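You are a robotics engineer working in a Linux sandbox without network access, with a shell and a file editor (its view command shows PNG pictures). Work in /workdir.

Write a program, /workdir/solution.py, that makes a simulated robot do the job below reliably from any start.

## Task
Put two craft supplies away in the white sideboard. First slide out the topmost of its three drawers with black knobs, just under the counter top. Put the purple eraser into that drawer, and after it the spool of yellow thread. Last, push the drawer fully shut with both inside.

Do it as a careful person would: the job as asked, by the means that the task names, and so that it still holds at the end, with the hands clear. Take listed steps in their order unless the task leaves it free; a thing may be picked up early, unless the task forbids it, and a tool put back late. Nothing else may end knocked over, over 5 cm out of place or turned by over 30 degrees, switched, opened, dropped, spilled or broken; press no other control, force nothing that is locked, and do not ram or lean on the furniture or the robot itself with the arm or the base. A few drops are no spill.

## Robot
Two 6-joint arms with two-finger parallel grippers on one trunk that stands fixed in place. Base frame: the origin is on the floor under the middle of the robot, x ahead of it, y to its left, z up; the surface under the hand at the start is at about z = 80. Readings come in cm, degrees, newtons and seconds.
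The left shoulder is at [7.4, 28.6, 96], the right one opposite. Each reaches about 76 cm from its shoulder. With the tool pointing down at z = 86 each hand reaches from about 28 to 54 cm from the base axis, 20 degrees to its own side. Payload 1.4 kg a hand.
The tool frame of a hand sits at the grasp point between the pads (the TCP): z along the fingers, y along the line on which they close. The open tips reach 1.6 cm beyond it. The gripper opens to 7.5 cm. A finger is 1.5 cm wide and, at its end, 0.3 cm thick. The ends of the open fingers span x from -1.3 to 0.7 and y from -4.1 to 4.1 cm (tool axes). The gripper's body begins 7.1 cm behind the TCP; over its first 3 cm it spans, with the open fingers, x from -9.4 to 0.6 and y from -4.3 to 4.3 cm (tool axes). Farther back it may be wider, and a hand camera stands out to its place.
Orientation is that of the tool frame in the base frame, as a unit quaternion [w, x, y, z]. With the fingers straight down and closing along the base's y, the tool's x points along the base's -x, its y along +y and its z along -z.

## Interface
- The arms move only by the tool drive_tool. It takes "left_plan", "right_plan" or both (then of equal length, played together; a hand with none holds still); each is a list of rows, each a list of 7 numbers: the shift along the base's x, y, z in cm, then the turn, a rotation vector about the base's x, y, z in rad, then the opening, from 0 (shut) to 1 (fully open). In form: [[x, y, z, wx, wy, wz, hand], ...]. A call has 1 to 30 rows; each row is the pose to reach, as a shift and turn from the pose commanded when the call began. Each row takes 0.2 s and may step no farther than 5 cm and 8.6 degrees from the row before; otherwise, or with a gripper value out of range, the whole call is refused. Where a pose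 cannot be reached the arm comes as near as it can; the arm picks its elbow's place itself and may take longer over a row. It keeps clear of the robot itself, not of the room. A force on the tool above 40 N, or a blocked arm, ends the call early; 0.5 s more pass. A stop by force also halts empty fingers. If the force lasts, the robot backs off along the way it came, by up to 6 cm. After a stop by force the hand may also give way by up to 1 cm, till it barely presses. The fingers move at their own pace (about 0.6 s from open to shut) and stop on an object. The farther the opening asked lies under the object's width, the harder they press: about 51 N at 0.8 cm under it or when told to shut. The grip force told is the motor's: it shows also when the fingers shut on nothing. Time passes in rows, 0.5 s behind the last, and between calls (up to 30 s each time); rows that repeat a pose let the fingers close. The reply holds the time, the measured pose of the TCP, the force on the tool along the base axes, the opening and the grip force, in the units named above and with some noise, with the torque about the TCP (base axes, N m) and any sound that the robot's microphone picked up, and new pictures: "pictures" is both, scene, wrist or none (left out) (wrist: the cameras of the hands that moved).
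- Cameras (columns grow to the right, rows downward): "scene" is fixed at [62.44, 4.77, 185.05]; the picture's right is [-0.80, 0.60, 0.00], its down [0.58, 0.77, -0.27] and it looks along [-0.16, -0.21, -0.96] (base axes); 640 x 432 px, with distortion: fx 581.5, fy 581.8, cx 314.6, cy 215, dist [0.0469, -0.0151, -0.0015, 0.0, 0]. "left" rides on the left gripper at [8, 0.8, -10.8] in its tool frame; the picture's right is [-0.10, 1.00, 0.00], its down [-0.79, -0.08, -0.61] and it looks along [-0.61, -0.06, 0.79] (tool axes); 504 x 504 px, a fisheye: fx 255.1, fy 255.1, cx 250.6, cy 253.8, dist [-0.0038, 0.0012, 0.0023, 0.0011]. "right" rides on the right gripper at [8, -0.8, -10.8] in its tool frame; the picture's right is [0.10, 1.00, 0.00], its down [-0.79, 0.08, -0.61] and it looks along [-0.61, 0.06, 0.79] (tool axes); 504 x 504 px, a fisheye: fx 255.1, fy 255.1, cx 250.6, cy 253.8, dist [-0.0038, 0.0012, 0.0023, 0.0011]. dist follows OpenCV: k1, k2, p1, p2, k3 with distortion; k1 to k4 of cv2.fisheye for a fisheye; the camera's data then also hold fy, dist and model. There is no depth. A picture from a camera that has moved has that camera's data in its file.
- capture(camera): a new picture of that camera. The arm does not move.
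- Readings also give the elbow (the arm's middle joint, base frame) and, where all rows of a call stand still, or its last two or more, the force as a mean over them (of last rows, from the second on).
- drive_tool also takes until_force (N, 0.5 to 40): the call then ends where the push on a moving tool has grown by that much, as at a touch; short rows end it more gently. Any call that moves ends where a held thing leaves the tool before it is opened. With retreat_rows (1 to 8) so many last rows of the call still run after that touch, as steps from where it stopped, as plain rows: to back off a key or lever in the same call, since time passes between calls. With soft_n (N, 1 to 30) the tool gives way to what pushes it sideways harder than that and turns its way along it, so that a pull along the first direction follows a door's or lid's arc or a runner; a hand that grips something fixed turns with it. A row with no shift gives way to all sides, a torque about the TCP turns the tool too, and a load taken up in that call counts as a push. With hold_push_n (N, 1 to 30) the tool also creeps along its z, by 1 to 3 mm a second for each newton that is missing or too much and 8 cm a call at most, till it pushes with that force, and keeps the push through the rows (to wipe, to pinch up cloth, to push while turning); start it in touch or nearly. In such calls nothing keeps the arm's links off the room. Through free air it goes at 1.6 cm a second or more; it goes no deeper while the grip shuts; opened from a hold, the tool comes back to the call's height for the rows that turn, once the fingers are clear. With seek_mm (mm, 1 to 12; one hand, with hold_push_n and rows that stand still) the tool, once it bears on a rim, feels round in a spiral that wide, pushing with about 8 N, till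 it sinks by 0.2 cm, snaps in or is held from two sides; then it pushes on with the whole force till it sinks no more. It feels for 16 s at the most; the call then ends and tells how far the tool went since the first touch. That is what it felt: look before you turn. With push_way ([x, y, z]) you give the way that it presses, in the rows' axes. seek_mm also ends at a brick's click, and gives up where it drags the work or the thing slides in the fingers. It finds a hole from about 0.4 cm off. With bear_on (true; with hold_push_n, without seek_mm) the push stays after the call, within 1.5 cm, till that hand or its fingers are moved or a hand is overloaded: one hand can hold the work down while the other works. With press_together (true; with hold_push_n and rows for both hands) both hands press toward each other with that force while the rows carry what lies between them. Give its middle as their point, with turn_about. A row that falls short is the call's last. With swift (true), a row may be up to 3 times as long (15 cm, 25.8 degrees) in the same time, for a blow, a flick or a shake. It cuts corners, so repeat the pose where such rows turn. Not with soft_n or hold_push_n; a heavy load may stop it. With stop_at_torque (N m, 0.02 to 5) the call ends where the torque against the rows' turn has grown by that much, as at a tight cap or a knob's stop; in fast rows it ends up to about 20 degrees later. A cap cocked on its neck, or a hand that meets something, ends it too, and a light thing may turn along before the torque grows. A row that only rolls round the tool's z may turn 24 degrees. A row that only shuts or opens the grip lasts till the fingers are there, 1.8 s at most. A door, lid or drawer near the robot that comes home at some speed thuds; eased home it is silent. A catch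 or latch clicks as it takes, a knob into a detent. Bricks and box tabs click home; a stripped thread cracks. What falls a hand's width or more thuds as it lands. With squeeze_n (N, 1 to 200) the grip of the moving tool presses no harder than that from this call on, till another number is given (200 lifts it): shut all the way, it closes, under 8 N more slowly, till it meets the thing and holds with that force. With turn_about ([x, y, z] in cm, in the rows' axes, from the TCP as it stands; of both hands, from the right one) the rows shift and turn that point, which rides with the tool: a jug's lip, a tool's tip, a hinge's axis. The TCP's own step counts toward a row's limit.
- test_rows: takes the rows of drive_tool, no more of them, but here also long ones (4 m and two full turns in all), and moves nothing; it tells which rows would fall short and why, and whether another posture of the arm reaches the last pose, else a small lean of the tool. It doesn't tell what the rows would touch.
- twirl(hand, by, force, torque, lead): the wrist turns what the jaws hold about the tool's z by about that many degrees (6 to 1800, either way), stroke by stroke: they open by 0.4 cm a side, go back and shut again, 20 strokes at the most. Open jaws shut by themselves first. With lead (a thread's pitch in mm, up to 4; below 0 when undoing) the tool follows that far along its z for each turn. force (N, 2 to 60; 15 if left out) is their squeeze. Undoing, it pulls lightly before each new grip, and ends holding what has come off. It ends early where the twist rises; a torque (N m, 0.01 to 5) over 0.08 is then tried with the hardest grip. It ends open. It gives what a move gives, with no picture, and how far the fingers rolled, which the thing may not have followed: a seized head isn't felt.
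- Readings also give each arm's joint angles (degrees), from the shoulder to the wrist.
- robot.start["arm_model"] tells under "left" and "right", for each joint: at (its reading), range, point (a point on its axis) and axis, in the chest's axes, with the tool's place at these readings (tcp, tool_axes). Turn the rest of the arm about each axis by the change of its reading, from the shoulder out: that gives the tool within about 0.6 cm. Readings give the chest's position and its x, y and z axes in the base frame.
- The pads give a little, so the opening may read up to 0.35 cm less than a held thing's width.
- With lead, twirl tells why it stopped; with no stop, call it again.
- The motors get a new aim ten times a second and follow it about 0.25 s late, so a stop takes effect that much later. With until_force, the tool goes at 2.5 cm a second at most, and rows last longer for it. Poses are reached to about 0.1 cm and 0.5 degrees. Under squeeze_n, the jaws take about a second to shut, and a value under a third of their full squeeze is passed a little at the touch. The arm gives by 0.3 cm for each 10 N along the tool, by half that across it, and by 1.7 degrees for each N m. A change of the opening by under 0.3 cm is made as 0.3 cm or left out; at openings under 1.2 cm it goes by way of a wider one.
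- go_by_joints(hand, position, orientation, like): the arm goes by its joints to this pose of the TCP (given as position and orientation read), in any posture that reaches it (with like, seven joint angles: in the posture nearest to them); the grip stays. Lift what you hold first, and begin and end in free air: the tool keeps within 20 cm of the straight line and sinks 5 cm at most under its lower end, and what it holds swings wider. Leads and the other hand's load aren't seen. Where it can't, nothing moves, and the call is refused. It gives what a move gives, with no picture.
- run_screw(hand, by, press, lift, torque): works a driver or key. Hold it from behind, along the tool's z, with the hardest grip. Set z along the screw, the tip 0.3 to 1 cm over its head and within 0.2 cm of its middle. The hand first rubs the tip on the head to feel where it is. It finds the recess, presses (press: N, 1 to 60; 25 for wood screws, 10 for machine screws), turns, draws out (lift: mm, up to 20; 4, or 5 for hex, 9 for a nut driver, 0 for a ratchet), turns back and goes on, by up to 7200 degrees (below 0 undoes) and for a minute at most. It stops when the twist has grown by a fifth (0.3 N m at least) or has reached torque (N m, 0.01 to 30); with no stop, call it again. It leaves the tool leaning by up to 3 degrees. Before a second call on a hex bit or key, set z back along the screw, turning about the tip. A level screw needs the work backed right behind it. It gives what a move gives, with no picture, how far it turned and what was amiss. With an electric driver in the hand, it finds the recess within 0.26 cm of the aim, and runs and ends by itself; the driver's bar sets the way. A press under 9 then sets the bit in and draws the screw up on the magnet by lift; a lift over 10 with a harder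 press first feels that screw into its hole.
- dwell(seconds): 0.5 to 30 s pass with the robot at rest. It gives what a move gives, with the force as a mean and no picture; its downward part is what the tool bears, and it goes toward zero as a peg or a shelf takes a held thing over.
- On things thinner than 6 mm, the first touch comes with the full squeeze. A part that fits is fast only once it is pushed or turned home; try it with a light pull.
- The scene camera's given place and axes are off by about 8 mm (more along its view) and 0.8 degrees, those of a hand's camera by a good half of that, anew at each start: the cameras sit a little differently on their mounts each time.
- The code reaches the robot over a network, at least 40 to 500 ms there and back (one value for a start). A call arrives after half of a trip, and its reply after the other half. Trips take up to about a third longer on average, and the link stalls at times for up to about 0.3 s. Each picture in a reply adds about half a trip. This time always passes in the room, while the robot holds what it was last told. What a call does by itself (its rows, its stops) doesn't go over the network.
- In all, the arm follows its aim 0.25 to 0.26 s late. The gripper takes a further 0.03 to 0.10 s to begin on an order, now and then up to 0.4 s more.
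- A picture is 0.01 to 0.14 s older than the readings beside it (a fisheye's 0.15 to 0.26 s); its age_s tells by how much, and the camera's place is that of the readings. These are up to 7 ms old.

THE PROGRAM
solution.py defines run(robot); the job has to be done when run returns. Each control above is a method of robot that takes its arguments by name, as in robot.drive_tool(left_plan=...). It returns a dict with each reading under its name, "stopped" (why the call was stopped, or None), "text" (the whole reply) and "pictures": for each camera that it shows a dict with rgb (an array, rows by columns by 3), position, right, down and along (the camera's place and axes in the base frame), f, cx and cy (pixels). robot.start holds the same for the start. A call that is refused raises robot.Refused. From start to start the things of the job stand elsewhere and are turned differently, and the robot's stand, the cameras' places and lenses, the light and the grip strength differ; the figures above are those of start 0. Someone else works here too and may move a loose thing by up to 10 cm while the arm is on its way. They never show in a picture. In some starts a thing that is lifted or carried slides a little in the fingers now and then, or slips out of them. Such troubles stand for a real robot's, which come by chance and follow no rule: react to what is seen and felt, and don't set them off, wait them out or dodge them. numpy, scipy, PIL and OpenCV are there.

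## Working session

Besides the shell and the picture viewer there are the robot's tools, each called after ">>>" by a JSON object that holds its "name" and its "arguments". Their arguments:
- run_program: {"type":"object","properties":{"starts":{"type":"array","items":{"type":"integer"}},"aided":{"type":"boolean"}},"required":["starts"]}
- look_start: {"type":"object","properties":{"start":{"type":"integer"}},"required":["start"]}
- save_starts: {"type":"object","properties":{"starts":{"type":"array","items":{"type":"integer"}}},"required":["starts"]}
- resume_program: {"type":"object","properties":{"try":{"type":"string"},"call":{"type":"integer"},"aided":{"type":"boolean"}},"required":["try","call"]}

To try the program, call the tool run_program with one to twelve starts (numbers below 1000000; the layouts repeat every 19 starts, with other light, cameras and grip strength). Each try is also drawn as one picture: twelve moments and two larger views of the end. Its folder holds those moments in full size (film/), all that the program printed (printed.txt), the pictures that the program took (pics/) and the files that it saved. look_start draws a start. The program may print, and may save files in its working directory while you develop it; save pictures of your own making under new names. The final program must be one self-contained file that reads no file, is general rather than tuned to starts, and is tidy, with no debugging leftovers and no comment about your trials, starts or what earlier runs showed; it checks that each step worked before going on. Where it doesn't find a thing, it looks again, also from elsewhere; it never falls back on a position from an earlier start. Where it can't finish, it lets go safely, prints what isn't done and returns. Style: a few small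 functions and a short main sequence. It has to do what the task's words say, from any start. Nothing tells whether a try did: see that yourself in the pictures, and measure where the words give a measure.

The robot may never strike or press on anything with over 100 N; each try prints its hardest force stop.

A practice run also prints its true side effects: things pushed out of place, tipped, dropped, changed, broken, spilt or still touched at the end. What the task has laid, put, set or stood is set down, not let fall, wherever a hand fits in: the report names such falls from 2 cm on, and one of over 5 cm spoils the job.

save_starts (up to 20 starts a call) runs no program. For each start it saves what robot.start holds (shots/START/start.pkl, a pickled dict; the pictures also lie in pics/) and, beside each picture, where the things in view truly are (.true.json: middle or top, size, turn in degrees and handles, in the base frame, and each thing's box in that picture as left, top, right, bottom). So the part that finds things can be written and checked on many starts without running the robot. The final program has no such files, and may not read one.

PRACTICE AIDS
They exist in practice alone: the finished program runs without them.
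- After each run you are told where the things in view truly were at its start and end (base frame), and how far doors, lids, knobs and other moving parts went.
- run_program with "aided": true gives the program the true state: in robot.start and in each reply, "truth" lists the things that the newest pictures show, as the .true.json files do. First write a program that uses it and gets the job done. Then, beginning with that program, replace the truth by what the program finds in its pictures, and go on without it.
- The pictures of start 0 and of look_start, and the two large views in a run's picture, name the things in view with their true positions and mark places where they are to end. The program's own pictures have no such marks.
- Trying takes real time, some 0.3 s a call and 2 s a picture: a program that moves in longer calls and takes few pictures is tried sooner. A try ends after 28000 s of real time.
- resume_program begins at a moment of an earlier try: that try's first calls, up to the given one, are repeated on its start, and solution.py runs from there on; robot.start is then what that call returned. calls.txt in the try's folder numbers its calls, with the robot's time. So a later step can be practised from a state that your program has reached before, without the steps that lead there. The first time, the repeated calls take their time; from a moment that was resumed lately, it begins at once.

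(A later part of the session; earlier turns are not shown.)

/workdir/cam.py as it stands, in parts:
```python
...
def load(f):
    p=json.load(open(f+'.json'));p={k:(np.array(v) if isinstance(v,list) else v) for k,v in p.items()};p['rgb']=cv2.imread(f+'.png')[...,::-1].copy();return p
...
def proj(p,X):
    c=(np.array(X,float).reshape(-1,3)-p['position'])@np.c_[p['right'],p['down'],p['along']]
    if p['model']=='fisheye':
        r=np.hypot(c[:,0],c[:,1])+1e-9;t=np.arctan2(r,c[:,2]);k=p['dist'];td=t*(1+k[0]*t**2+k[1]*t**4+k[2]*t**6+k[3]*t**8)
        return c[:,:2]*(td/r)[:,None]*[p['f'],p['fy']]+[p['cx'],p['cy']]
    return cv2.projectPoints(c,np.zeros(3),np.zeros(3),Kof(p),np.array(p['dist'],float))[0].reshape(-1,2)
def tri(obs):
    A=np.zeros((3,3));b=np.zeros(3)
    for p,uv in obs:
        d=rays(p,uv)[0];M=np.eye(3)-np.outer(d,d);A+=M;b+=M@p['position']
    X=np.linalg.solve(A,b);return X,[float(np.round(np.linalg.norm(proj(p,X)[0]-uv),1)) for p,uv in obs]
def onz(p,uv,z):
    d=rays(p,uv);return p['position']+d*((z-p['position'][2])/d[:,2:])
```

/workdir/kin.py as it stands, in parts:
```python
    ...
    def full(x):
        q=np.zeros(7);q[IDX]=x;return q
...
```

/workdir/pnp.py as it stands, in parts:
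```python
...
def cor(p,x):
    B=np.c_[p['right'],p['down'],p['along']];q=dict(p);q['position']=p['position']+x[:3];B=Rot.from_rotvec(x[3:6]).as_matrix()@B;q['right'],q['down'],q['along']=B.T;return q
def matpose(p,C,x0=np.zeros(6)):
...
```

>>> {"name": "run_program", "arguments": {"starts": [17,6]}}

```text
start 17: the program ran to its end; ended at 64 s after 55 calls; force stops 0; side effects: none; picture: runs/006_start17/film.png
truly, at the start (base frame, cm): top sideboard drawer middle [70.4, -20.9, 62.7], slid to 0.0 (shut 0.0, open 40.8); eraser middle [51.5, -24.6, 80.6], turned 5.0 degrees; thread spool middle [65.7, -20.6, 82.2], turned 23.0 degrees; teaspoon middle [46.7, -35.4, 80.7], turned -45.0 degrees; red patch middle [58.3, -23.0, 80.0], its own corners [[62.2, -8.4, 80.0], [43.3, -24.8, 80.0], [54.5, -37.6, 80.0], [73.3, -21.2, 80.0]], 100% lying open; heart pattern middle [28.6, -54.1, 80.0], its own corners [[31.1, -36.1, 80.0], [10.8, -57.8, 80.0], [26.2, -72.1, 80.0], [46.4, -50.4, 80.0]], 100% lying open; bead bowl middle [63.6, -45.3, 82.6], turned -135.0 degrees; lint roller middle [53.4, -51.3, 82.6], turned -45.0 degrees
truly, at the end (base frame, cm): top sideboard drawer middle [70.4, -20.9, 62.7], slid to 0.0 (shut 0.0, open 40.8); eraser middle [51.5, -24.6, 80.6], turned 5.0 degrees; thread spool middle [65.7, -20.6, 82.2], turned 23.0 degrees; heart pattern middle [28.6, -54.1, 80.0], its own corners [[31.1, -36.1, 80.0], [10.8, -57.8, 80.0], [26.2, -72.1, 80.0], [46.4, -50.4, 80.0]], 100% lying open; teaspoon middle [46.7, -35.4, 80.7], turned -45.0 degrees; lint roller middle [53.4, -51.3, 82.6], turned -45.0 degrees; button middle [51.8, -71.5, 87.2], turned -135.0 degrees; button middle [49.0, -74.3, 87.2],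 turned -95.0 degrees; thread spool middle [44.5, -78.6, 89.2], turned -135.0 degrees; press dial middle [70.8, -1.5, 85.0], turned to 0.0 degrees (shut 0.0, open 270.0); pot lid middle [51.4, -72.2, 83.0], turned -135.0 degrees; bead bowl middle [63.6, -45.3, 82.6], turned -135.0 degrees; small buttons drawer middle [52.5, -75.0, 88.5], slid to 0.0 (shut 0.0, open 9.0); small thread drawer middle [45.3, -82.2, 88.5], slid to 0.0 (shut 0.0, open 9.0); red patch middle [58.3, -23.0, 80.0], its own corners [[62.2, -8.4, 80.0], [43.3, -24.8, 80.0], [54.5, -37.6, 80.0], [73.3, -21.2, 80.0]], 100% lying open; small stones drawer middle [52.5, -75.0, 82.2], slid to 0.0 (shut 0.0, open 9.0)
truly, parts that move: top sideboard drawer slides from 0 (shut) to 408 (open) mm: 0 at the start, 0 to 0 on the way, 0 at the end; press dial turns from 0 (shut) to 270 (open) degrees: 0 at the start, 0 to 0 on the way, 0 at the end; press power key slides from 0 (shut) to 2 (open) mm: -0 at the start, -0 to -0 on the way, -0 at the end; small buttons drawer slides from 0 (shut) to 90 (open) mm: 0 at the start, 0 to 0 on the way, 0 at the end; small thread drawer slides from 0 (shut) to 90 (open) mm: 0 at the start, 0 to 0 on the way, 0 at the end; small stones drawer slides from 0 (shut) to 90 (open) mm: 0 at the start, 0 to 0 on the way, 0 at the end

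start 6: the program ran to its end; ended at 72 s after 55 calls; force stops 0; side effects: none; picture: runs/006_start6/film.png
truly, at the start (base frame, cm): top sideboard drawer middle [70.4, -20.9, 62.7], slid to 0.0 (shut 0.0, open 40.8); eraser middle [54.2, -24.2, 80.6], turned -96.0 degrees; thread spool middle [59.0, -15.8, 82.2], turned -72.0 degrees; heart pattern middle [28.6, -54.1, 80.0], its own corners [[31.1, -36.1, 80.0], [10.8, -57.8, 80.0], [26.2, -72.1, 80.0], [46.5, -50.4, 80.0]], 100% lying open; teaspoon middle [46.7, -35.3, 80.7], turned -45.0 degrees; thread spool middle [44.5, -78.6, 89.2], turned -135.0 degrees; lint roller middle [53.4, -51.3, 82.6], turned -45.0 degrees; button middle [51.8, -71.5, 87.2], turned -135.0 degrees; pot lid middle [51.4, -72.2, 83.0], turned -135.0 degrees; small buttons drawer middle [52.5, -75.0, 88.5], slid to 0.0 (shut 0.0, open 9.0); small thread drawer middle [45.3, -82.2, 88.5], slid to 0.0 (shut 0.0, open 9.0); thread spool middle [43.9, -83.6, 89.2], turned -85.0 degrees; button middle [52.2, -77.5, 87.2], turned -15.0 degrees; trimmings box middle [49.2, -78.8, 86.4], turned -135.0 degrees; small stones drawer middle [52.5, -75.0, 82.2], slid to 0.0 (shut 0.0, open 9.0); small spares drawer middle [45.3, -82.2, 82.2], slid to 0.0 (shut 0.0, open 9.0)
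truly, at the end (base frame, cm): top sideboard drawer middle [70.4, -20.9, 62.7], slid to 0.0 (shut 0.0, open 40.8); eraser middle [54.2, -24.2, 80.6], turned -96.0 degrees; thread spool middle [59.0, -15.8, 82.2], turned -72.0 degrees; heart pattern middle [28.6, -54.1, 80.0], its own corners [[31.1, -36.1, 80.0], [10.8, -57.8, 80.0], [26.2, -72.1, 80.0], [46.5, -50.4, 80.0]], 100% lying open; teaspoon middle [46.7, -35.3, 80.7], turned -45.0 degrees; lint roller middle [53.4, -51.3, 82.6], turned -45.0 degrees; button middle [49.0, -74.3, 87.2], turned -95.0 degrees; thread spool middle [44.5, -78.6, 89.2], turned -135.0 degrees; pot lid middle [51.4, -72.2, 83.0], turned -135.0 degrees; press dial middle [70.8, -1.5, 85.0], turned to 0.0 degrees (shut 0.0, open 270.0); small buttons drawer middle [52.5, -75.0, 88.5], slid to 0.0 (shut 0.0, open 9.0); bead bowl middle [63.6, -45.2, 82.6], turned -135.0 degrees; small thread drawer middle [45.3, -82.2, 88.5], slid to 0.0 (shut 0.0, open 9.0); thread spool middle [43.9, -83.6, 89.2], turned -85.0 degrees; small stones drawer middle [52.5, -75.0, 82.2], slid to 0.0 (shut 0.0, open 9.0); trimmings box middle [49.2, -78.8, 86.4], turned -135.0 degrees
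truly, parts that move: top sideboard drawer slides from 0 (shut) to 408 (open) mm: 0 at the start, 0 to 0 on the way, 0 at the end; small buttons drawer slides from 0 (shut) to 90 (open) mm: 0 at the start, 0 to 0 on the way, 0 at the end; small thread drawer slides from 0 (shut) to 90 (open) mm: 0 at the start, 0 to 0 on the way, 0 at the end; small stones drawer slides from 0 (shut) to 90 (open) mm: 0 at the start, 0 to 0 on the way, 0 at the end; small spares drawer slides from 0 (shut) to 90 (open) mm: 0 at the start, 0 to 0 on the way, 0 at the end; press dial turns from 0 (shut) to 270 (open) degrees: 0 at the start, 0 to 0 on the way, 0 at the end; press power key slides from 0 (shut) to 2 (open) mm: -0 at the start, -0 to -0 on the way, -0 at the end
```

```bash
cd /workdir; cat > an.py <<'E'
from pnp import *
C=np.array([[62.2,-8.4,80.0],[43.3,-24.8,80.0],[54.5,-37.6,80.0],[73.3,-21.2,80.0]])
for s in (17,6):
  L=pickle.load(open(f'runs/006_start{s}/log.pkl','rb'))
  for h,tag,r,p in L:
    try: x,e,n=matpose(p,C)
    except Exception as ex: print('fail');continue
    tcp=np.array(r[h+'_position']);true=p['position']+x[:3]+Rot.from_rotvec(x[3:]).apply(tcp-p['position'])
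    B=np.c_[p['right'],p['down'],p['along']]
    print(s,h[0],'%5s'%tag,'cam',x[:3],'rot(cam)',np.degrees(x[3:])@B,'tcp',true-tcp,'%.2f'%e,n)
E
python3 an.py
```

```text
17 r  pose cam [-0.16 -0.55  0.17] rot(cam) [ 0.34  1.06 -1.53] tcp [-0.25 -0.32  0.09] 0.09 93
17 r  pose cam [-0.04 -0.27  0.31] rot(cam) [ 0.16  1.32 -1.67] tcp [-0.15  0.01  0.28] 0.06 104
17 r  pose cam [ 0.07 -0.32  0.16] rot(cam) [-0.15  1.31 -1.49] tcp [-0.15 -0.12  0.18] 0.23 90
17 r  pose cam [-0.19 -0.13  0.28] rot(cam) [ 0.49  0.69 -2.21] tcp [-0.15  0.02  0.17] 0.18 115
17 l   far cam [0.69 6.72 3.03] rot(cam) [ 1.68 -5.1  -0.38] tcp [-0.21  5.91  2.66] 0.13 75
17 l first cam [ 0.73  1.05 -0.72] rot(cam) [ 0.74 -2.81 -0.68] tcp [ 0.21  0.66 -0.93] 0.20 116
17 l    +x cam [ 0.67  1.08 -0.76] rot(cam) [ 0.75 -2.77 -0.66] tcp [ 0.15  0.7  -0.97] 0.06 115
17 l    -x cam [ 0.68  1.07 -0.72] rot(cam) [ 0.81 -2.84 -0.61] tcp [ 0.15  0.69 -0.95] 0.09 116
17 l    +y cam [ 0.38  0.86 -0.76] rot(cam) [ 0.67 -2.98 -0.55] tcp [-0.18  0.44 -0.96] 0.07 116
17 l    -y cam [ 0.51  0.88 -0.74] rot(cam) [ 0.63 -3.   -0.64] tcp [-0.04  0.46 -0.93] 0.15 116
17 l    +z cam [ 0.5   0.88 -0.72] rot(cam) [ 0.66 -3.02 -0.67] tcp [-0.06  0.45 -0.91] 0.16 116
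17 l    -z cam [ 0.46  0.84 -0.7 ] rot(cam) [ 0.71 -3.03 -0.55] tcp [-0.1   0.42 -0.91] 0.22 116
17 l   +ry cam [ 0.61  0.91 -0.81] rot(cam) [ 0.67 -3.15 -0.75] tcp [ 0.02  0.47 -1.01] 0.22 116
17 l   -ry cam [ 0.52  0.97 -0.77] rot(cam) [ 0.6  -2.96 -0.7 ] tcp [-0.03  0.55 -0.94] 0.22 116
17 l  pose cam [ 0.48  0.93 -0.69] rot(cam) [ 0.61 -2.78 -0.79] tcp [-0.04  0.54 -0.86] 0.17 115
17 l  pose cam [ 0.43  0.81 -0.7 ] rot(cam) [ 0.55 -2.85 -0.67] tcp [-0.1   0.41 -0.87] 0.22 115
17 l  pose cam [-0.19  0.51 -0.85] rot(cam) [-0.32 -2.8  -0.75] tcp [-0.58 -0.04 -0.82] 0.21 111
17 l  pose cam [-0.06  1.6  -0.26] rot(cam) [-0.16 -3.04 -1.31] tcp [-0.48  1.02 -0.23] 0.19 81
6 r  pose cam [-1.09 -0.11  0.21] rot(cam) [-1.78  1.25 -2.32] tcp [-1.    0.23  0.58] 0.04 102
6 r  pose cam [-1.11  0.12  0.25] rot(cam) [-1.91  1.22 -2.55] tcp [-0.89  0.48  0.57] 0.01 108
6 r  pose cam [-0.85 -0.24  0.29] rot(cam) [-0.96  0.83 -3.56] tcp [-0.92 -0.04  0.48] 0.05 99
6 r  pose cam [-1.03  0.57  0.19] rot(cam) [-1.45  2.13 -0.61] tcp [-0.59  0.88  0.48] 0.03 120
fail
6 l first cam [-0.34  1.28  0.11] rot(cam) [ 2.3   1.9  -2.42] tcp [-0.07  1.66 -0.4 ] 0.18 120
6 l    +x cam [-0.58  1.29 -0.03] rot(cam) [ 2.28  2.03 -2.23] tcp [-0.3   1.7  -0.53] 0.04 120
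6 l    -x cam [-0.64  1.22 -0.08] rot(cam) [ 2.24  2.02 -2.23] tcp [-0.35  1.62 -0.57] 0.14 120
6 l    +y cam [-0.66  1.09 -0.05] rot(cam) [ 2.25  1.55 -2.43] tcp [-0.47  1.43 -0.55] 0.19 120
6 l    -y cam [-0.65  1.06 -0.03] rot(cam) [ 2.45  1.71 -2.67] tcp [-0.42  1.42 -0.58] 0.18 120
6 l    +z cam [-0.83  1.06 -0.01] rot(cam) [ 2.35  1.83 -2.45] tcp [-0.57  1.43 -0.53] 0.21 120
6 l    -z cam [-0.68  1.13 -0.05] rot(cam) [ 2.32  1.64 -2.51] tcp [-0.45  1.47 -0.57] 0.19 120
6 l   +ry cam [-0.72  1.08 -0.07] rot(cam) [ 2.43  1.71 -2.54] tcp [-0.49  1.44 -0.6 ] 0.19 120
6 l   -ry cam [-0.73  1.08 -0.01] rot(cam) [ 2.39  1.85 -2.46] tcp [-0.47  1.46 -0.54] 0.21 120
6 l  pose cam [-0.25  1.14  0.16] rot(cam) [ 2.05  1.77 -2.45] tcp [-0.02  1.51 -0.28] 0.22 119
6 l  pose cam [-0.48  1.35  0.18] rot(cam) [ 1.82  1.82 -2.36] tcp [-0.22  1.72 -0.22] 0.05 118
6 l  pose cam [-0.8   1.05 -0.05] rot(cam) [ 1.35  1.54 -2.95] tcp [-0.64  1.38 -0.35] 0.06 99
6 l  pose cam [-0.71  0.94  0.14] rot(cam) [ 1.11  1.8  -3.16] tcp [-0.58  1.35 -0.08] 0.17 63
```

```bash
cd /workdir; cat > meas4.py <<'E'
from pnp import *
K=np.array([56.4,-6.9,0]);n=np.array([-1,1,0])/2**.5;s=np.array([-1,-1,0])/2**.5;U=np.array([0,0,1.])
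def sb(X): X=np.array(X).reshape(-1,3)-K;return np.c_[X@n,X@s,X[:,2]]
def rc(p):
    B=np.c_[p['right'],p['down'],p['along']];return cor(p,np.r_[-.1,-.3,.25,B@np.radians([.25,1.25,-1.6])])
r=rc(load('runs/003_start17/pics/016_right'));a=rc(load('runs/004_start17/pics/047_right'));b=rc(load('runs/004_start17/pics/050_right'));c=rc(load('runs/004_start17/pics/054_right'))
sc=load('runs/003_start17/pics/014_scene')
C=np.array([[62.2,-8.4,80.0],[43.3,-24.8,80.0],[54.5,-37.6,80.0],[73.3,-21.2,80.0]]);uv=np.array([(261,221.5),(350,143),(296,95),(205,167.5)])
x=least_squares(lambda x:np.r_[(proj(cor(sc,x),C)-uv).ravel(),x[:3]/1,x[3:]/.014],np.zeros(6)).x;sc=cor(sc,x);print(x[:3],np.degrees(x[3:]))
for nm,o in dict(frontR_out=[(sc,(451,216)),(r,(394,41)),(a,(391,96))],frontL_out=[(sc,(295,413)),(r,(296,350)),(a,(446,290))],frontR_in=[(sc,(446,212)),(r,(380,37)),(a,(382,101))],railR=[(sc,(426,233)),(r,(350,70)),(a,(375,116))],railL=[(sc,(296,385)),(r,(286,311)),(a,(428,271)),(b,(303,254))],boxL_in=[(r,(277,298)),(b,(294,240)),(a,(420,262))],floorL=[(r,(277,255)),(b,(293,204)),(c,(301,250)),(a,(403,238))]).items():
    X,rr=tri(o);print(nm,sb(X),rr)
print('edge',sb(onz(sc,[(330,176),(200,310),(100,410)],80)).ravel(),sb(onz(b,[(150,60),(160,160)],80)).ravel())
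print('box',sb(onz(sc,[(159,173),(98,219),(168,292),(216,233)],89)).ravel())
E
python3 meas4.py
python3 - <<'E'
import pickle,json,numpy as np,cv2
tiles=[]
for s in range(19):
    d=pickle.load(open(f'/workdir/shots/{s}/start.pkl','rb'));im=d['pictures']['scene']['rgb']
    for t in json.load(open(f'/workdir/shots/{s}/pics/000_scene.true.json'))['things']:
        if t['name'] in('eraser','thread spool') and t['centre'][2]<86 and 'box' in t:
            b=np.array(t['box']);c=((b[:2]+b[2:])//2).astype(int);tiles.append(cv2.resize(im[c[1]-22:c[1]+22,c[0]-22:c[0]+22],None,fx=3,fy=3,interpolation=cv2.INTER_CUBIC))
while len(tiles)%13:tiles.append(tiles[0]*0)
cv2.imwrite('/workdir/tmp/a.png',np.vstack([np.hstack(tiles[i:i+13]) for i in range(0,len(tiles),13)])[...,::-1])
E
```

```text
[-0.49  1.05  0.71] [ 0.48 -0.04 -0.18]
frontR_out [[21.39 23.52 78.3 ]] [1.8, 4.7, 1.6]
frontL_out [[ 22.89 -24.35  76.68]] [0.9, 3.9, 3.4]
frontR_in [[20.04 23.5  78.12]] [1.0, 4.6, 2.3]
railR [[19.65 20.04 72.73]] [3.7, 5.2, 1.5]
railL [[ 20.22 -19.96  71.41]] [4.9, 5.9, 2.7, 2.3]
boxL_in [[ 18.61 -17.    70.47]] [2.3, 2.2, 0.4]
floorL [[ 18.62 -15.29  61.58]] [6.6, 6.0, 3.8, 2.4]
edge [ -1.82  13.35  80.    -1.41 -22.91  80.    -1.49 -45.76  80.  ] [ 0.44 11.65 80.    0.6   2.5  80.  ]
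box [-22.56 -10.72  89.   -23.67 -24.    89.    -4.67 -24.9   89.    -6.34 -12.13  89.  ]
```

View /workdir/tmp/a.png

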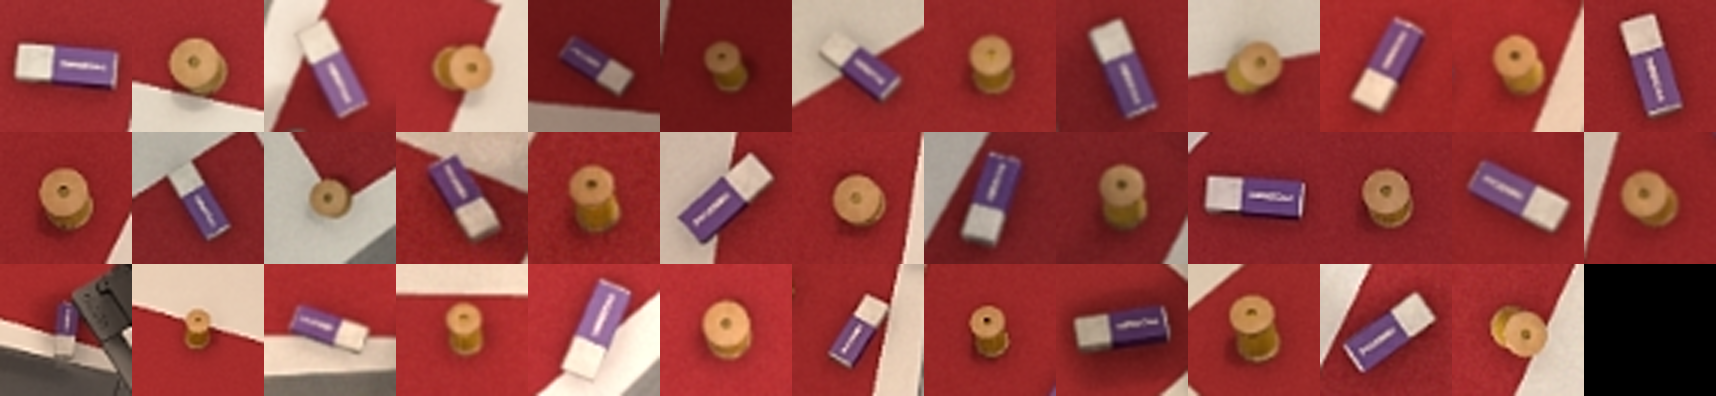

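```bash
cd /workdir; cat > main.py <<'E'
"""Slide out the sideboard's top drawer, put the eraser and the spool in, and shut it.

Lengths are in cm, angles in degrees. A pose is a pair (position, Rotation) of the TCP.
"""
import itertools
from collections import namedtuple

import cv2
import numpy as np
from scipy.optimize import least_squares
from scipy.spatial.transform import Rotation

UP = np.array([0.0, 0.0, 1.0])

# The sideboard's build, in axes (out, side, up) from the head of the top drawer's knob.
COUNTER_Z, KNOB_Z, FLOOR_Z = 80.0, 66.0, 57.6
KNOBS = np.array([[0, 0, 0], [0, 0, -23.6], [0, 0, -47.2], [0, 26.9, -0.3], [0, -26.9, -0.3]])
KNOB_WIDTH = 3.5
COUNTER_EDGE, DRAWER_FRONT, DRAWER_HALF_WIDTH = -0.5, -5.3, 17.3

# The hand, in tool axes.
FULL_OPENING = 7.5
TIP_CORNERS = np.array([[0.7, -3.9, 1.6], [0.7, 3.9, 1.6]])
WRIST, WRIST_REACH = np.array([-4.4, 0, -24.0]), 50.3
TRAVEL_Z = 94.0


class Unfinished(Exception):
    """A step could not be done."""


# ---------------------------------------------------------------- shapes

def box(*size):
    return np.array(list(itertools.product(*[(-s / 2, s / 2) for s in size])))


def rings(*radii_and_heights):
    turn = np.linspace(0, 2 * np.pi, 24, endpoint=False)
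    return np.vstack([np.c_[r * np.cos(turn), r * np.sin(turn), np.full(24, h)]
                      for r, h in radii_and_heights])


def purple(r, g, b):
    return np.where((r > 1.05 * g) & (b > 0.8 * r), (b - g) / (b + g + 10), 0), b - g


def yellow(r, g, b):
    return np.where((r > g) & (g > 0.48 * r), (g - b) / (g + b + 10), 0), g - b


# One way a thing can rest: the points of its coloured part (x along its length), its width
# between the fingers, and whether it looks the same from all sides.
Rest = namedtuple("Rest", "points width round")
Thing = namedtuple("Thing", "name colour rests")
Place = namedtuple("Place", "position yaw rest in_drawer")

KNOB_HEAD = rings((KNOB_WIDTH / 2, 0), (1.3, 0.4), (1.3, -0.4))[:, ::-1]
REEL = rings((1.4, -2.15), (1.4, 2.15))
ERASER = Thing("eraser", purple, [Rest(box(4.1, 2.2, 1.2) + 0.6 * UP, 2.2, False),
                                  Rest(box(4.1, 1.2, 2.2) + 1.1 * UP, 1.2, False)])
SPOOL = Thing("spool", yellow, [Rest(REEL + 2.15 * UP, 2.8, True),
                                Rest(REEL[:, ::-1] + 1.4 * UP, 2.8, False)])


# ---------------------------------------------------------------- geometry

def turn(yaw):
    return Rotation.from_euler("z", yaw, degrees=True)


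def bearing(vector):
    return np.degrees(np.arctan2(vector[1], vector[0]))


def attitude(heading, tilt, lean=0):
    """Fingers down, then tipped forward by tilt and sideways by lean, facing heading."""
    return Rotation.from_euler("ZXY", [heading, lean, 180 - tilt], degrees=True)


def at_height(position, z):
    return np.array([position[0], position[1], z])


class Sideboard:
    """Where the sideboard stands, and how far its top drawer is out."""

    def __init__(self, knob, yaw):
        self.knob, self.yaw, self.pulled = knob, yaw, 0.0

    def point(self, out, side, z):
        return at_height(self.knob, z) + turn(self.yaw).apply([out, side, 0])

    def local(self, points):
        return turn(-self.yaw).apply(points - at_height(self.knob, 0))

    def room(self, points):
        """The least distance of the points from the rim of the open drawer; below 0 outside."""
        out, side, _ = np.atleast_2d(self.local(points)).T
        return np.min([out - COUNTER_EDGE, self.pulled + DRAWER_FRONT - out,
                       DRAWER_HALF_WIDTH - abs(side)])


# ---------------------------------------------------------------- cameras

def lens(picture):
    return np.array([[picture["f"], 0, picture["cx"]], [0, picture["fy"], picture["cy"]], [0, 0, 1.0]])


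def axes(picture):
    return np.c_[picture["right"], picture["down"], picture["along"]]


def project(picture, points):
    seen = ((points - picture["position"]) @ axes(picture)).reshape(-1, 1, 3)
    model = cv2.fisheye if picture["model"] == "fisheye" else cv2
    pixels, _ = model.projectPoints(seen, np.zeros(3), np.zeros(3), lens(picture), picture["dist"])
    return pixels.reshape(-1, 2)


def on_level(picture, pixel, z):
    """Where the pixel's line of sight comes down to the height z, or None."""
    model = cv2.fisheye if picture["model"] == "fisheye" else cv2
    flat = model.undistortPoints(np.float64(pixel).reshape(1, 1, 2), lens(picture), picture["dist"])
    ray = axes(picture) @ np.append(flat, 1)
    drop = z - picture["position"][2]
    return picture["position"] + ray * drop / ray[2] if drop < 0 and ray[2] < -0.1 else None


def adjusted(picture, change):
    """The picture with its camera shifted and turned along the camera's own axes."""
    old = axes(picture)
    right, down, along = (old @ Rotation.from_rotvec(change[3:], degrees=True).as_matrix()).T
    return dict(picture, position=picture["position"] + old @ change[:3],
                right=right, down=down, along=along)


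def brightness(picture):
    return cv2.GaussianBlur(picture["rgb"].astype(np.float32), (0, 0), 0.8).max(axis=2)


def contours(mask):
    found, _ = cv2.findContours(mask.astype(np.uint8), cv2.RETR_EXTERNAL, cv2.CHAIN_APPROX_NONE)
    return [c.reshape(-1, 2) for c in found]


def fingertip(bright, expected):
    """The pixel of the dark fingertip that points up near the expected one, or None."""
    corner = np.int32(expected) - 30
    window = bright[corner[1]:corner[1] + 66, corner[0]:corner[0] + 60]
    dark, light = np.percentile(window, [3, 65])
    if light < 1.7 * dark:
        return None
    finger = max(contours(window < dark + 0.35 * (light - dark)), key=cv2.contourArea)
    top = finger[finger[:, 1] <= finger[:, 1].min() + 2]
    if top[:, 1].min() < 3 or finger[:, 1].max() < 65 or np.ptp(top[:, 0]) > 10:
        return None
    return corner + [top[:, 0].mean(), top[:, 1].min() - 0.5]


def mount_error(picture, bright, tips):
    """How the hand's camera sits off its given place, told by the fingertips; None if unseen."""
    seen = [fingertip(bright, pixel) for pixel in project(picture, tips)]
    if any(pixel is None for pixel in seen):
        return None
    fit = least_squares(lambda change: np.append(
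        project(adjusted(picture, change), tips) - seen, change / 0.5), np.zeros(6))
    return fit.x if fit.cost < 15 else None


# ---------------------------------------------------------------- seeing

WAYS = rings((1, 0))[:, :2]


def outline(pixels):
    """How far the pixels reach in each direction of the picture."""
    return (pixels @ WAYS.T).max(axis=0)


def fit_shape(picture, seen, points, guess, yaws, slack):
    """Position, yaw and relative misfit of the shape whose outline matches the seen one."""
    def misfit(v):
        shown = outline(project(picture, turn(v[3]).apply(points) + v[:3]))
        return np.r_[(shown - seen) / 2.5, (v[:3] - guess) / slack, (v[3] - yaw) / yaw_slack]

    yaw_slack = 2 if len(yaws) == 1 else 200
    fits = []
    for yaw in yaws:
        fits.append(least_squares(misfit, np.append(guess, yaw), x_scale=[1, 1, 1, 30], max_nfev=20))
    best = min(fits, key=lambda fit: fit.cost)
    return best.x[:3], best.x[3], 2.5 * np.sqrt(2 * best.cost / len(seen)) / (seen.mean() + 5)


def dark_spots(picture):
    """Middles and outlines of the roundish dark spots on a light ground."""
    bright = brightness(picture)
    ground = cv2.morphologyEx(bright, cv2.MORPH_CLOSE, np.ones((71, 71), np.uint8))
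    spots = []
    for edge in contours(bright < 0.55 * ground):
        middle, radius = cv2.minEnclosingCircle(edge)
        if 3 < radius < 40 and cv2.contourArea(edge) > 0.45 * np.pi * radius ** 2:
            spots.append((np.array(middle), outline(edge) + 0.3))
    return spots


def see_sideboard(picture):
    """The sideboard, from the pattern of its knobs; None unless four of them match."""
    spots = np.array([middle for middle, _ in dark_spots(picture)])
    level = [p for p in (on_level(picture, spot, KNOB_Z) for spot in spots) if p is not None]

    def offsets(v):
        knobs = turn(v[2]).apply(KNOBS) + [v[0], v[1], KNOB_Z]
        gaps = project(adjusted(picture, v[3:]), knobs)[:, None] - spots
        return gaps[range(len(KNOBS)), np.linalg.norm(gaps, axis=2).argmin(axis=1)]

    def misfit(v):
        return np.r_[offsets(v).ravel() / 2, v[3:6] / 0.8, v[6:] / 2.5]

    fits = []
    for top, door in itertools.permutations(level, 2):
        if abs(np.linalg.norm(door - top) - KNOBS[3, 1]) < 9:
            out = np.cross(UP, door - top)
            yaw = bearing(out * np.sign(out @ (picture["position"] - top)))
            fits.append(least_squares(misfit, np.r_[top[:2], yaw, np.zeros(6)],
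                                      loss="cauchy", f_scale=2, max_nfev=40))
    for fit in sorted(fits, key=lambda fit: fit.cost):
        matched = np.linalg.norm(offsets(fit.x), axis=1) < 4
        if matched[0] and matched.sum() >= 4:
            return Sideboard(at_height(fit.x, KNOB_Z), fit.x[2])
    return None


def see_knob(picture, expected, yaw):
    """The middle of the knob's head near the expected place, from a close picture, or None."""
    fits = [fit_shape(picture, seen, KNOB_HEAD, expected, [yaw], 5) for _, seen in dark_spots(picture)]
    fits = [fit for fit in fits if fit[2] < 0.08 and np.linalg.norm(fit[0] - expected) < 8]
    return min(fits, key=lambda fit: fit[2])[0] if fits else None


def coloured_spots(picture, colour):
    """Middles and outlines of the spots of a colour, whatever the cast of the light."""
    rgb = cv2.GaussianBlur(picture["rgb"].astype(np.float32), (0, 0), 0.8)
    high, low = rgb.max(axis=2), rgb.min(axis=2)
    pale = rgb[(low > 0.6 * high) & (high < 250) & (high >= min(np.median(high), 120))]
    white = np.median(pale, axis=0) if len(pale) > 100 else np.ones(3)
    purity, strength = colour(*np.moveaxis(rgb * white.mean() / white, 2, 0))
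    core = (purity > 0.16) & (strength > 10)
    core = cv2.morphologyEx(core.astype(np.uint8), cv2.MORPH_OPEN, np.ones((2, 2), np.uint8))
    core = cv2.morphologyEx(core, cv2.MORPH_CLOSE, np.ones((5, 5), np.uint8))
    spots = []
    for edge in contours(core):
        if cv2.contourArea(edge) > 25:
            near = cv2.fillConvexPoly(np.zeros_like(core), cv2.convexHull(edge), 1)
            level = np.median(strength[near & core > 0])
            near = cv2.dilate(near, np.ones((5, 5), np.uint8)) > 0
            pixels = np.argwhere(near & (strength > 0.45 * level))[:, ::-1]
            spots.append((pixels.mean(axis=0), outline(pixels) + 0.3))
    return spots


def see_thing(picture, thing, board):
    """The place of the thing on the counter or in the open drawer, or None."""
    best, least = None, 0.13
    for middle, seen in coloured_spots(picture, thing.colour):
        for z, rest in itertools.product((COUNTER_Z, FLOOR_Z), thing.rests):
            guess = on_level(picture, middle, z + rest.points[:, 2].mean())
            if guess is None:
                continue
            out, side, _ = board.local(guess)
            if z == COUNTER_Z:
                possible = -42 < out < COUNTER_EDGE + 3 and abs(side) < 50
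            else:
                possible = -25 < out < board.pulled and abs(side) < DRAWER_HALF_WIDTH + 4
            if possible:
                yaws = [0] if rest.round else [0, 60, 120]
                position, yaw, misfit = fit_shape(picture, seen, rest.points, at_height(guess, z),
                                                  yaws, np.array([20, 20, 1.0]))
                misfit *= 1 if rest is thing.rests[0] else 1.5
                if misfit < least:
                    best, least = Place(position, yaw, rest, z == FLOOR_Z), misfit
    return best
E
python3 - <<'E'
import re
s=open('/workdir/main.py').read()
s=s.replace('''    return best.x[:3], best.x[3], 2.5 * np.sqrt(2 * best.cost / len(seen)) / (seen.mean() + 5)''','''    radius = seen.mean()
    return best.x[:3], best.x[3], 2.5 * np.sqrt(2 * best.cost / len(seen)) / (radius + 5)''')
open('/workdir/main.py','w').write(s)
E
cat > tv.py <<'E'
import pickle,json,time,numpy as np,main as M,cam
from scipy.spatial.transform import Rotation as Rot
np.set_printoptions(precision=2,suppress=True,linewidth=200)
def tr(s):
    T={}
    for c in ('scene','left','right'):
        for t in json.load(open(f'shots/{s}/pics/000_{c}.true.json'))['things']:
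            if t['name']=='thread spool' and t['centre'][2]>86: continue
            T.setdefault(t['name'],t)
    return T
if __name__=='__main__':
  import sys
  for s in map(int,sys.argv[1:]) if sys.argv[1:] else range(19):
    d=pickle.load(open(f'shots/{s}/start.pkl','rb'));T=tr(s);K=np.array(T['top sideboard drawer']['handles'][0])
    t=time.time();b=M.see_sideboard(d['pictures']['left']);o=f'{s} '+('None' if b is None else f'{(b.knob-K)[:2]} {b.yaw%360-135:.1f}')+' %.1fs'%(time.time()-t)
    B=M.Sideboard(K,135);B.pulled=24
    for th,nm in((M.ERASER,'eraser'),(M.SPOOL,'thread spool')):
        t=time.time();p=M.see_thing(d['pictures']['scene'],th,B)
        o+=' | None' if p is None else f" | {p.position-M.at_height(T[nm]['centre'],80)} "+(f"{(p.yaw-T[nm]['yaw']+90)%180-90:.0f}" if th is M.ERASER else '')+(' ALT' if p.rest is not th.rests[0] else '')+(' DRAWER' if p.in_drawer else '')
        o+=' %.1fs'%(time.time()-t)
    p=d['pictures']['left'];q=d['left_orientation'];R=Rot.from_quat([*q[1:],q[0]]);tips=R.apply(M.TIP_CORNERS)+d['left_position']
    e=M.mount_error(p,M.brightness(p),tips);o+=f' | {e}'
    print(o)
E
python3 tv.py
```

```text
0 None 0.1s | [-0.85 -0.06 -0.34] 2 0.1s | [ 0.19 -0.59 -0.14]  0.1s | None
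1 None 0.1s | [-1.05 -0.94 -0.22] -2 0.1s | [-1.25  0.04  0.  ]  0.1s | None
2 [ 1.64 -0.85] 0.3 0.2s | [  9.02  -2.79 -22.27] -2 DRAWER 0.1s | [-0.92  1.08 -0.13]  0.1s | None
3 [1.89 0.08] -0.5 0.2s | [-1.68  0.14 -0.42] 1 0.1s | [-0.81 -0.28 -0.09]  0.1s | [-0.28  0.04 -0.24 -0.   -0.07 -0.03]
4 [-0.04 -2.27] -1.1 0.2s | [-0.37 -0.53 -0.26] -0 0.1s | [ 0.05  0.3  -0.06]  0.1s | None
5 [1.33 1.01] -1.7 0.1s | [-1.5  -0.84 -0.3 ] -4 0.1s | [-0.62  0.07 -0.08]  0.1s | None
6 [ 0.36 -1.82] -3.8 0.1s | [ -1.2   -6.41 -22.15] 3 DRAWER 0.1s | [ 0.05 -0.34 -0.04]  0.1s | None
7 [ 1.3  -2.35] -2.0 0.2s | [  1.45  -3.04 -22.28] -5 DRAWER 0.1s | [ 0.54  1.05 -0.13]  0.1s | [ 0.6  -0.18  0.06  0.04  0.17 -0.08]
8 [ 1.79 -1.6 ] -1.7 0.2s | [ 0.72 -1.07 -0.53] 4 0.1s | [ 0.56  0.46 -0.17]  0.1s | None
9 [1.63 0.82] -1.9 0.1s | [ 2.17 -2.28 -0.47] -1 0.1s | [ 1.13 -1.84 -0.12]  0.1s | None
10 [ 1.57 -1.11] -2.1 0.1s | [-1.57 -0.78 -0.35] 5 0.1s | [-0.81  0.3  -0.18]  0.1s | None
11 None 0.1s | [-0.63 -1.57 -0.29] 0 0.1s | [ 0.43 -1.32 -0.04]  0.1s | None
12 None 0.1s | [ 0.15 -1.2  -0.25] 3 0.1s | [-0.4  -0.08 -0.04]  0.1s | [ 0.04 -0.2   0.35  0.03  0.03 -0.08]
13 None 0.2s | [  8.42  -7.78 -22.37] 2 DRAWER 0.1s | [ 0.28 -0.57 -0.11]  0.1s | [-0.46 -0.25  0.59  0.04 -0.11 -0.07]
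14 [ 0.44 -1.64] -2.1 0.1s | [ 1.81 -0.1  -0.2 ] 1 0.1s | [ 0.6  -0.36 -0.14]  0.1s | None
15 [1.4  2.51] 5.9 0.2s | [-1.32 -0.66 -0.25] -7 0.1s | [-0.89  0.45 -0.06]  0.1s | None
16 None 0.1s | [ -5.1   -8.32 -22.33] -2 DRAWER 0.1s | [-0.96 -0.27 -0.12]  0.1s | None
17 [ 1.57 -0.53] 0.3 0.1s | [-0.25 -2.48 -0.35] 3 0.1s | [ 0.87 -1.84 -0.17]  0.1s | None
18 [ 8.76 -9.9 ] 72.5 0.1s | [-1.41 -0.73 -0.1 ] -0 0.1s | [-0.25 -0.6   0.05]  0.1s | None
```

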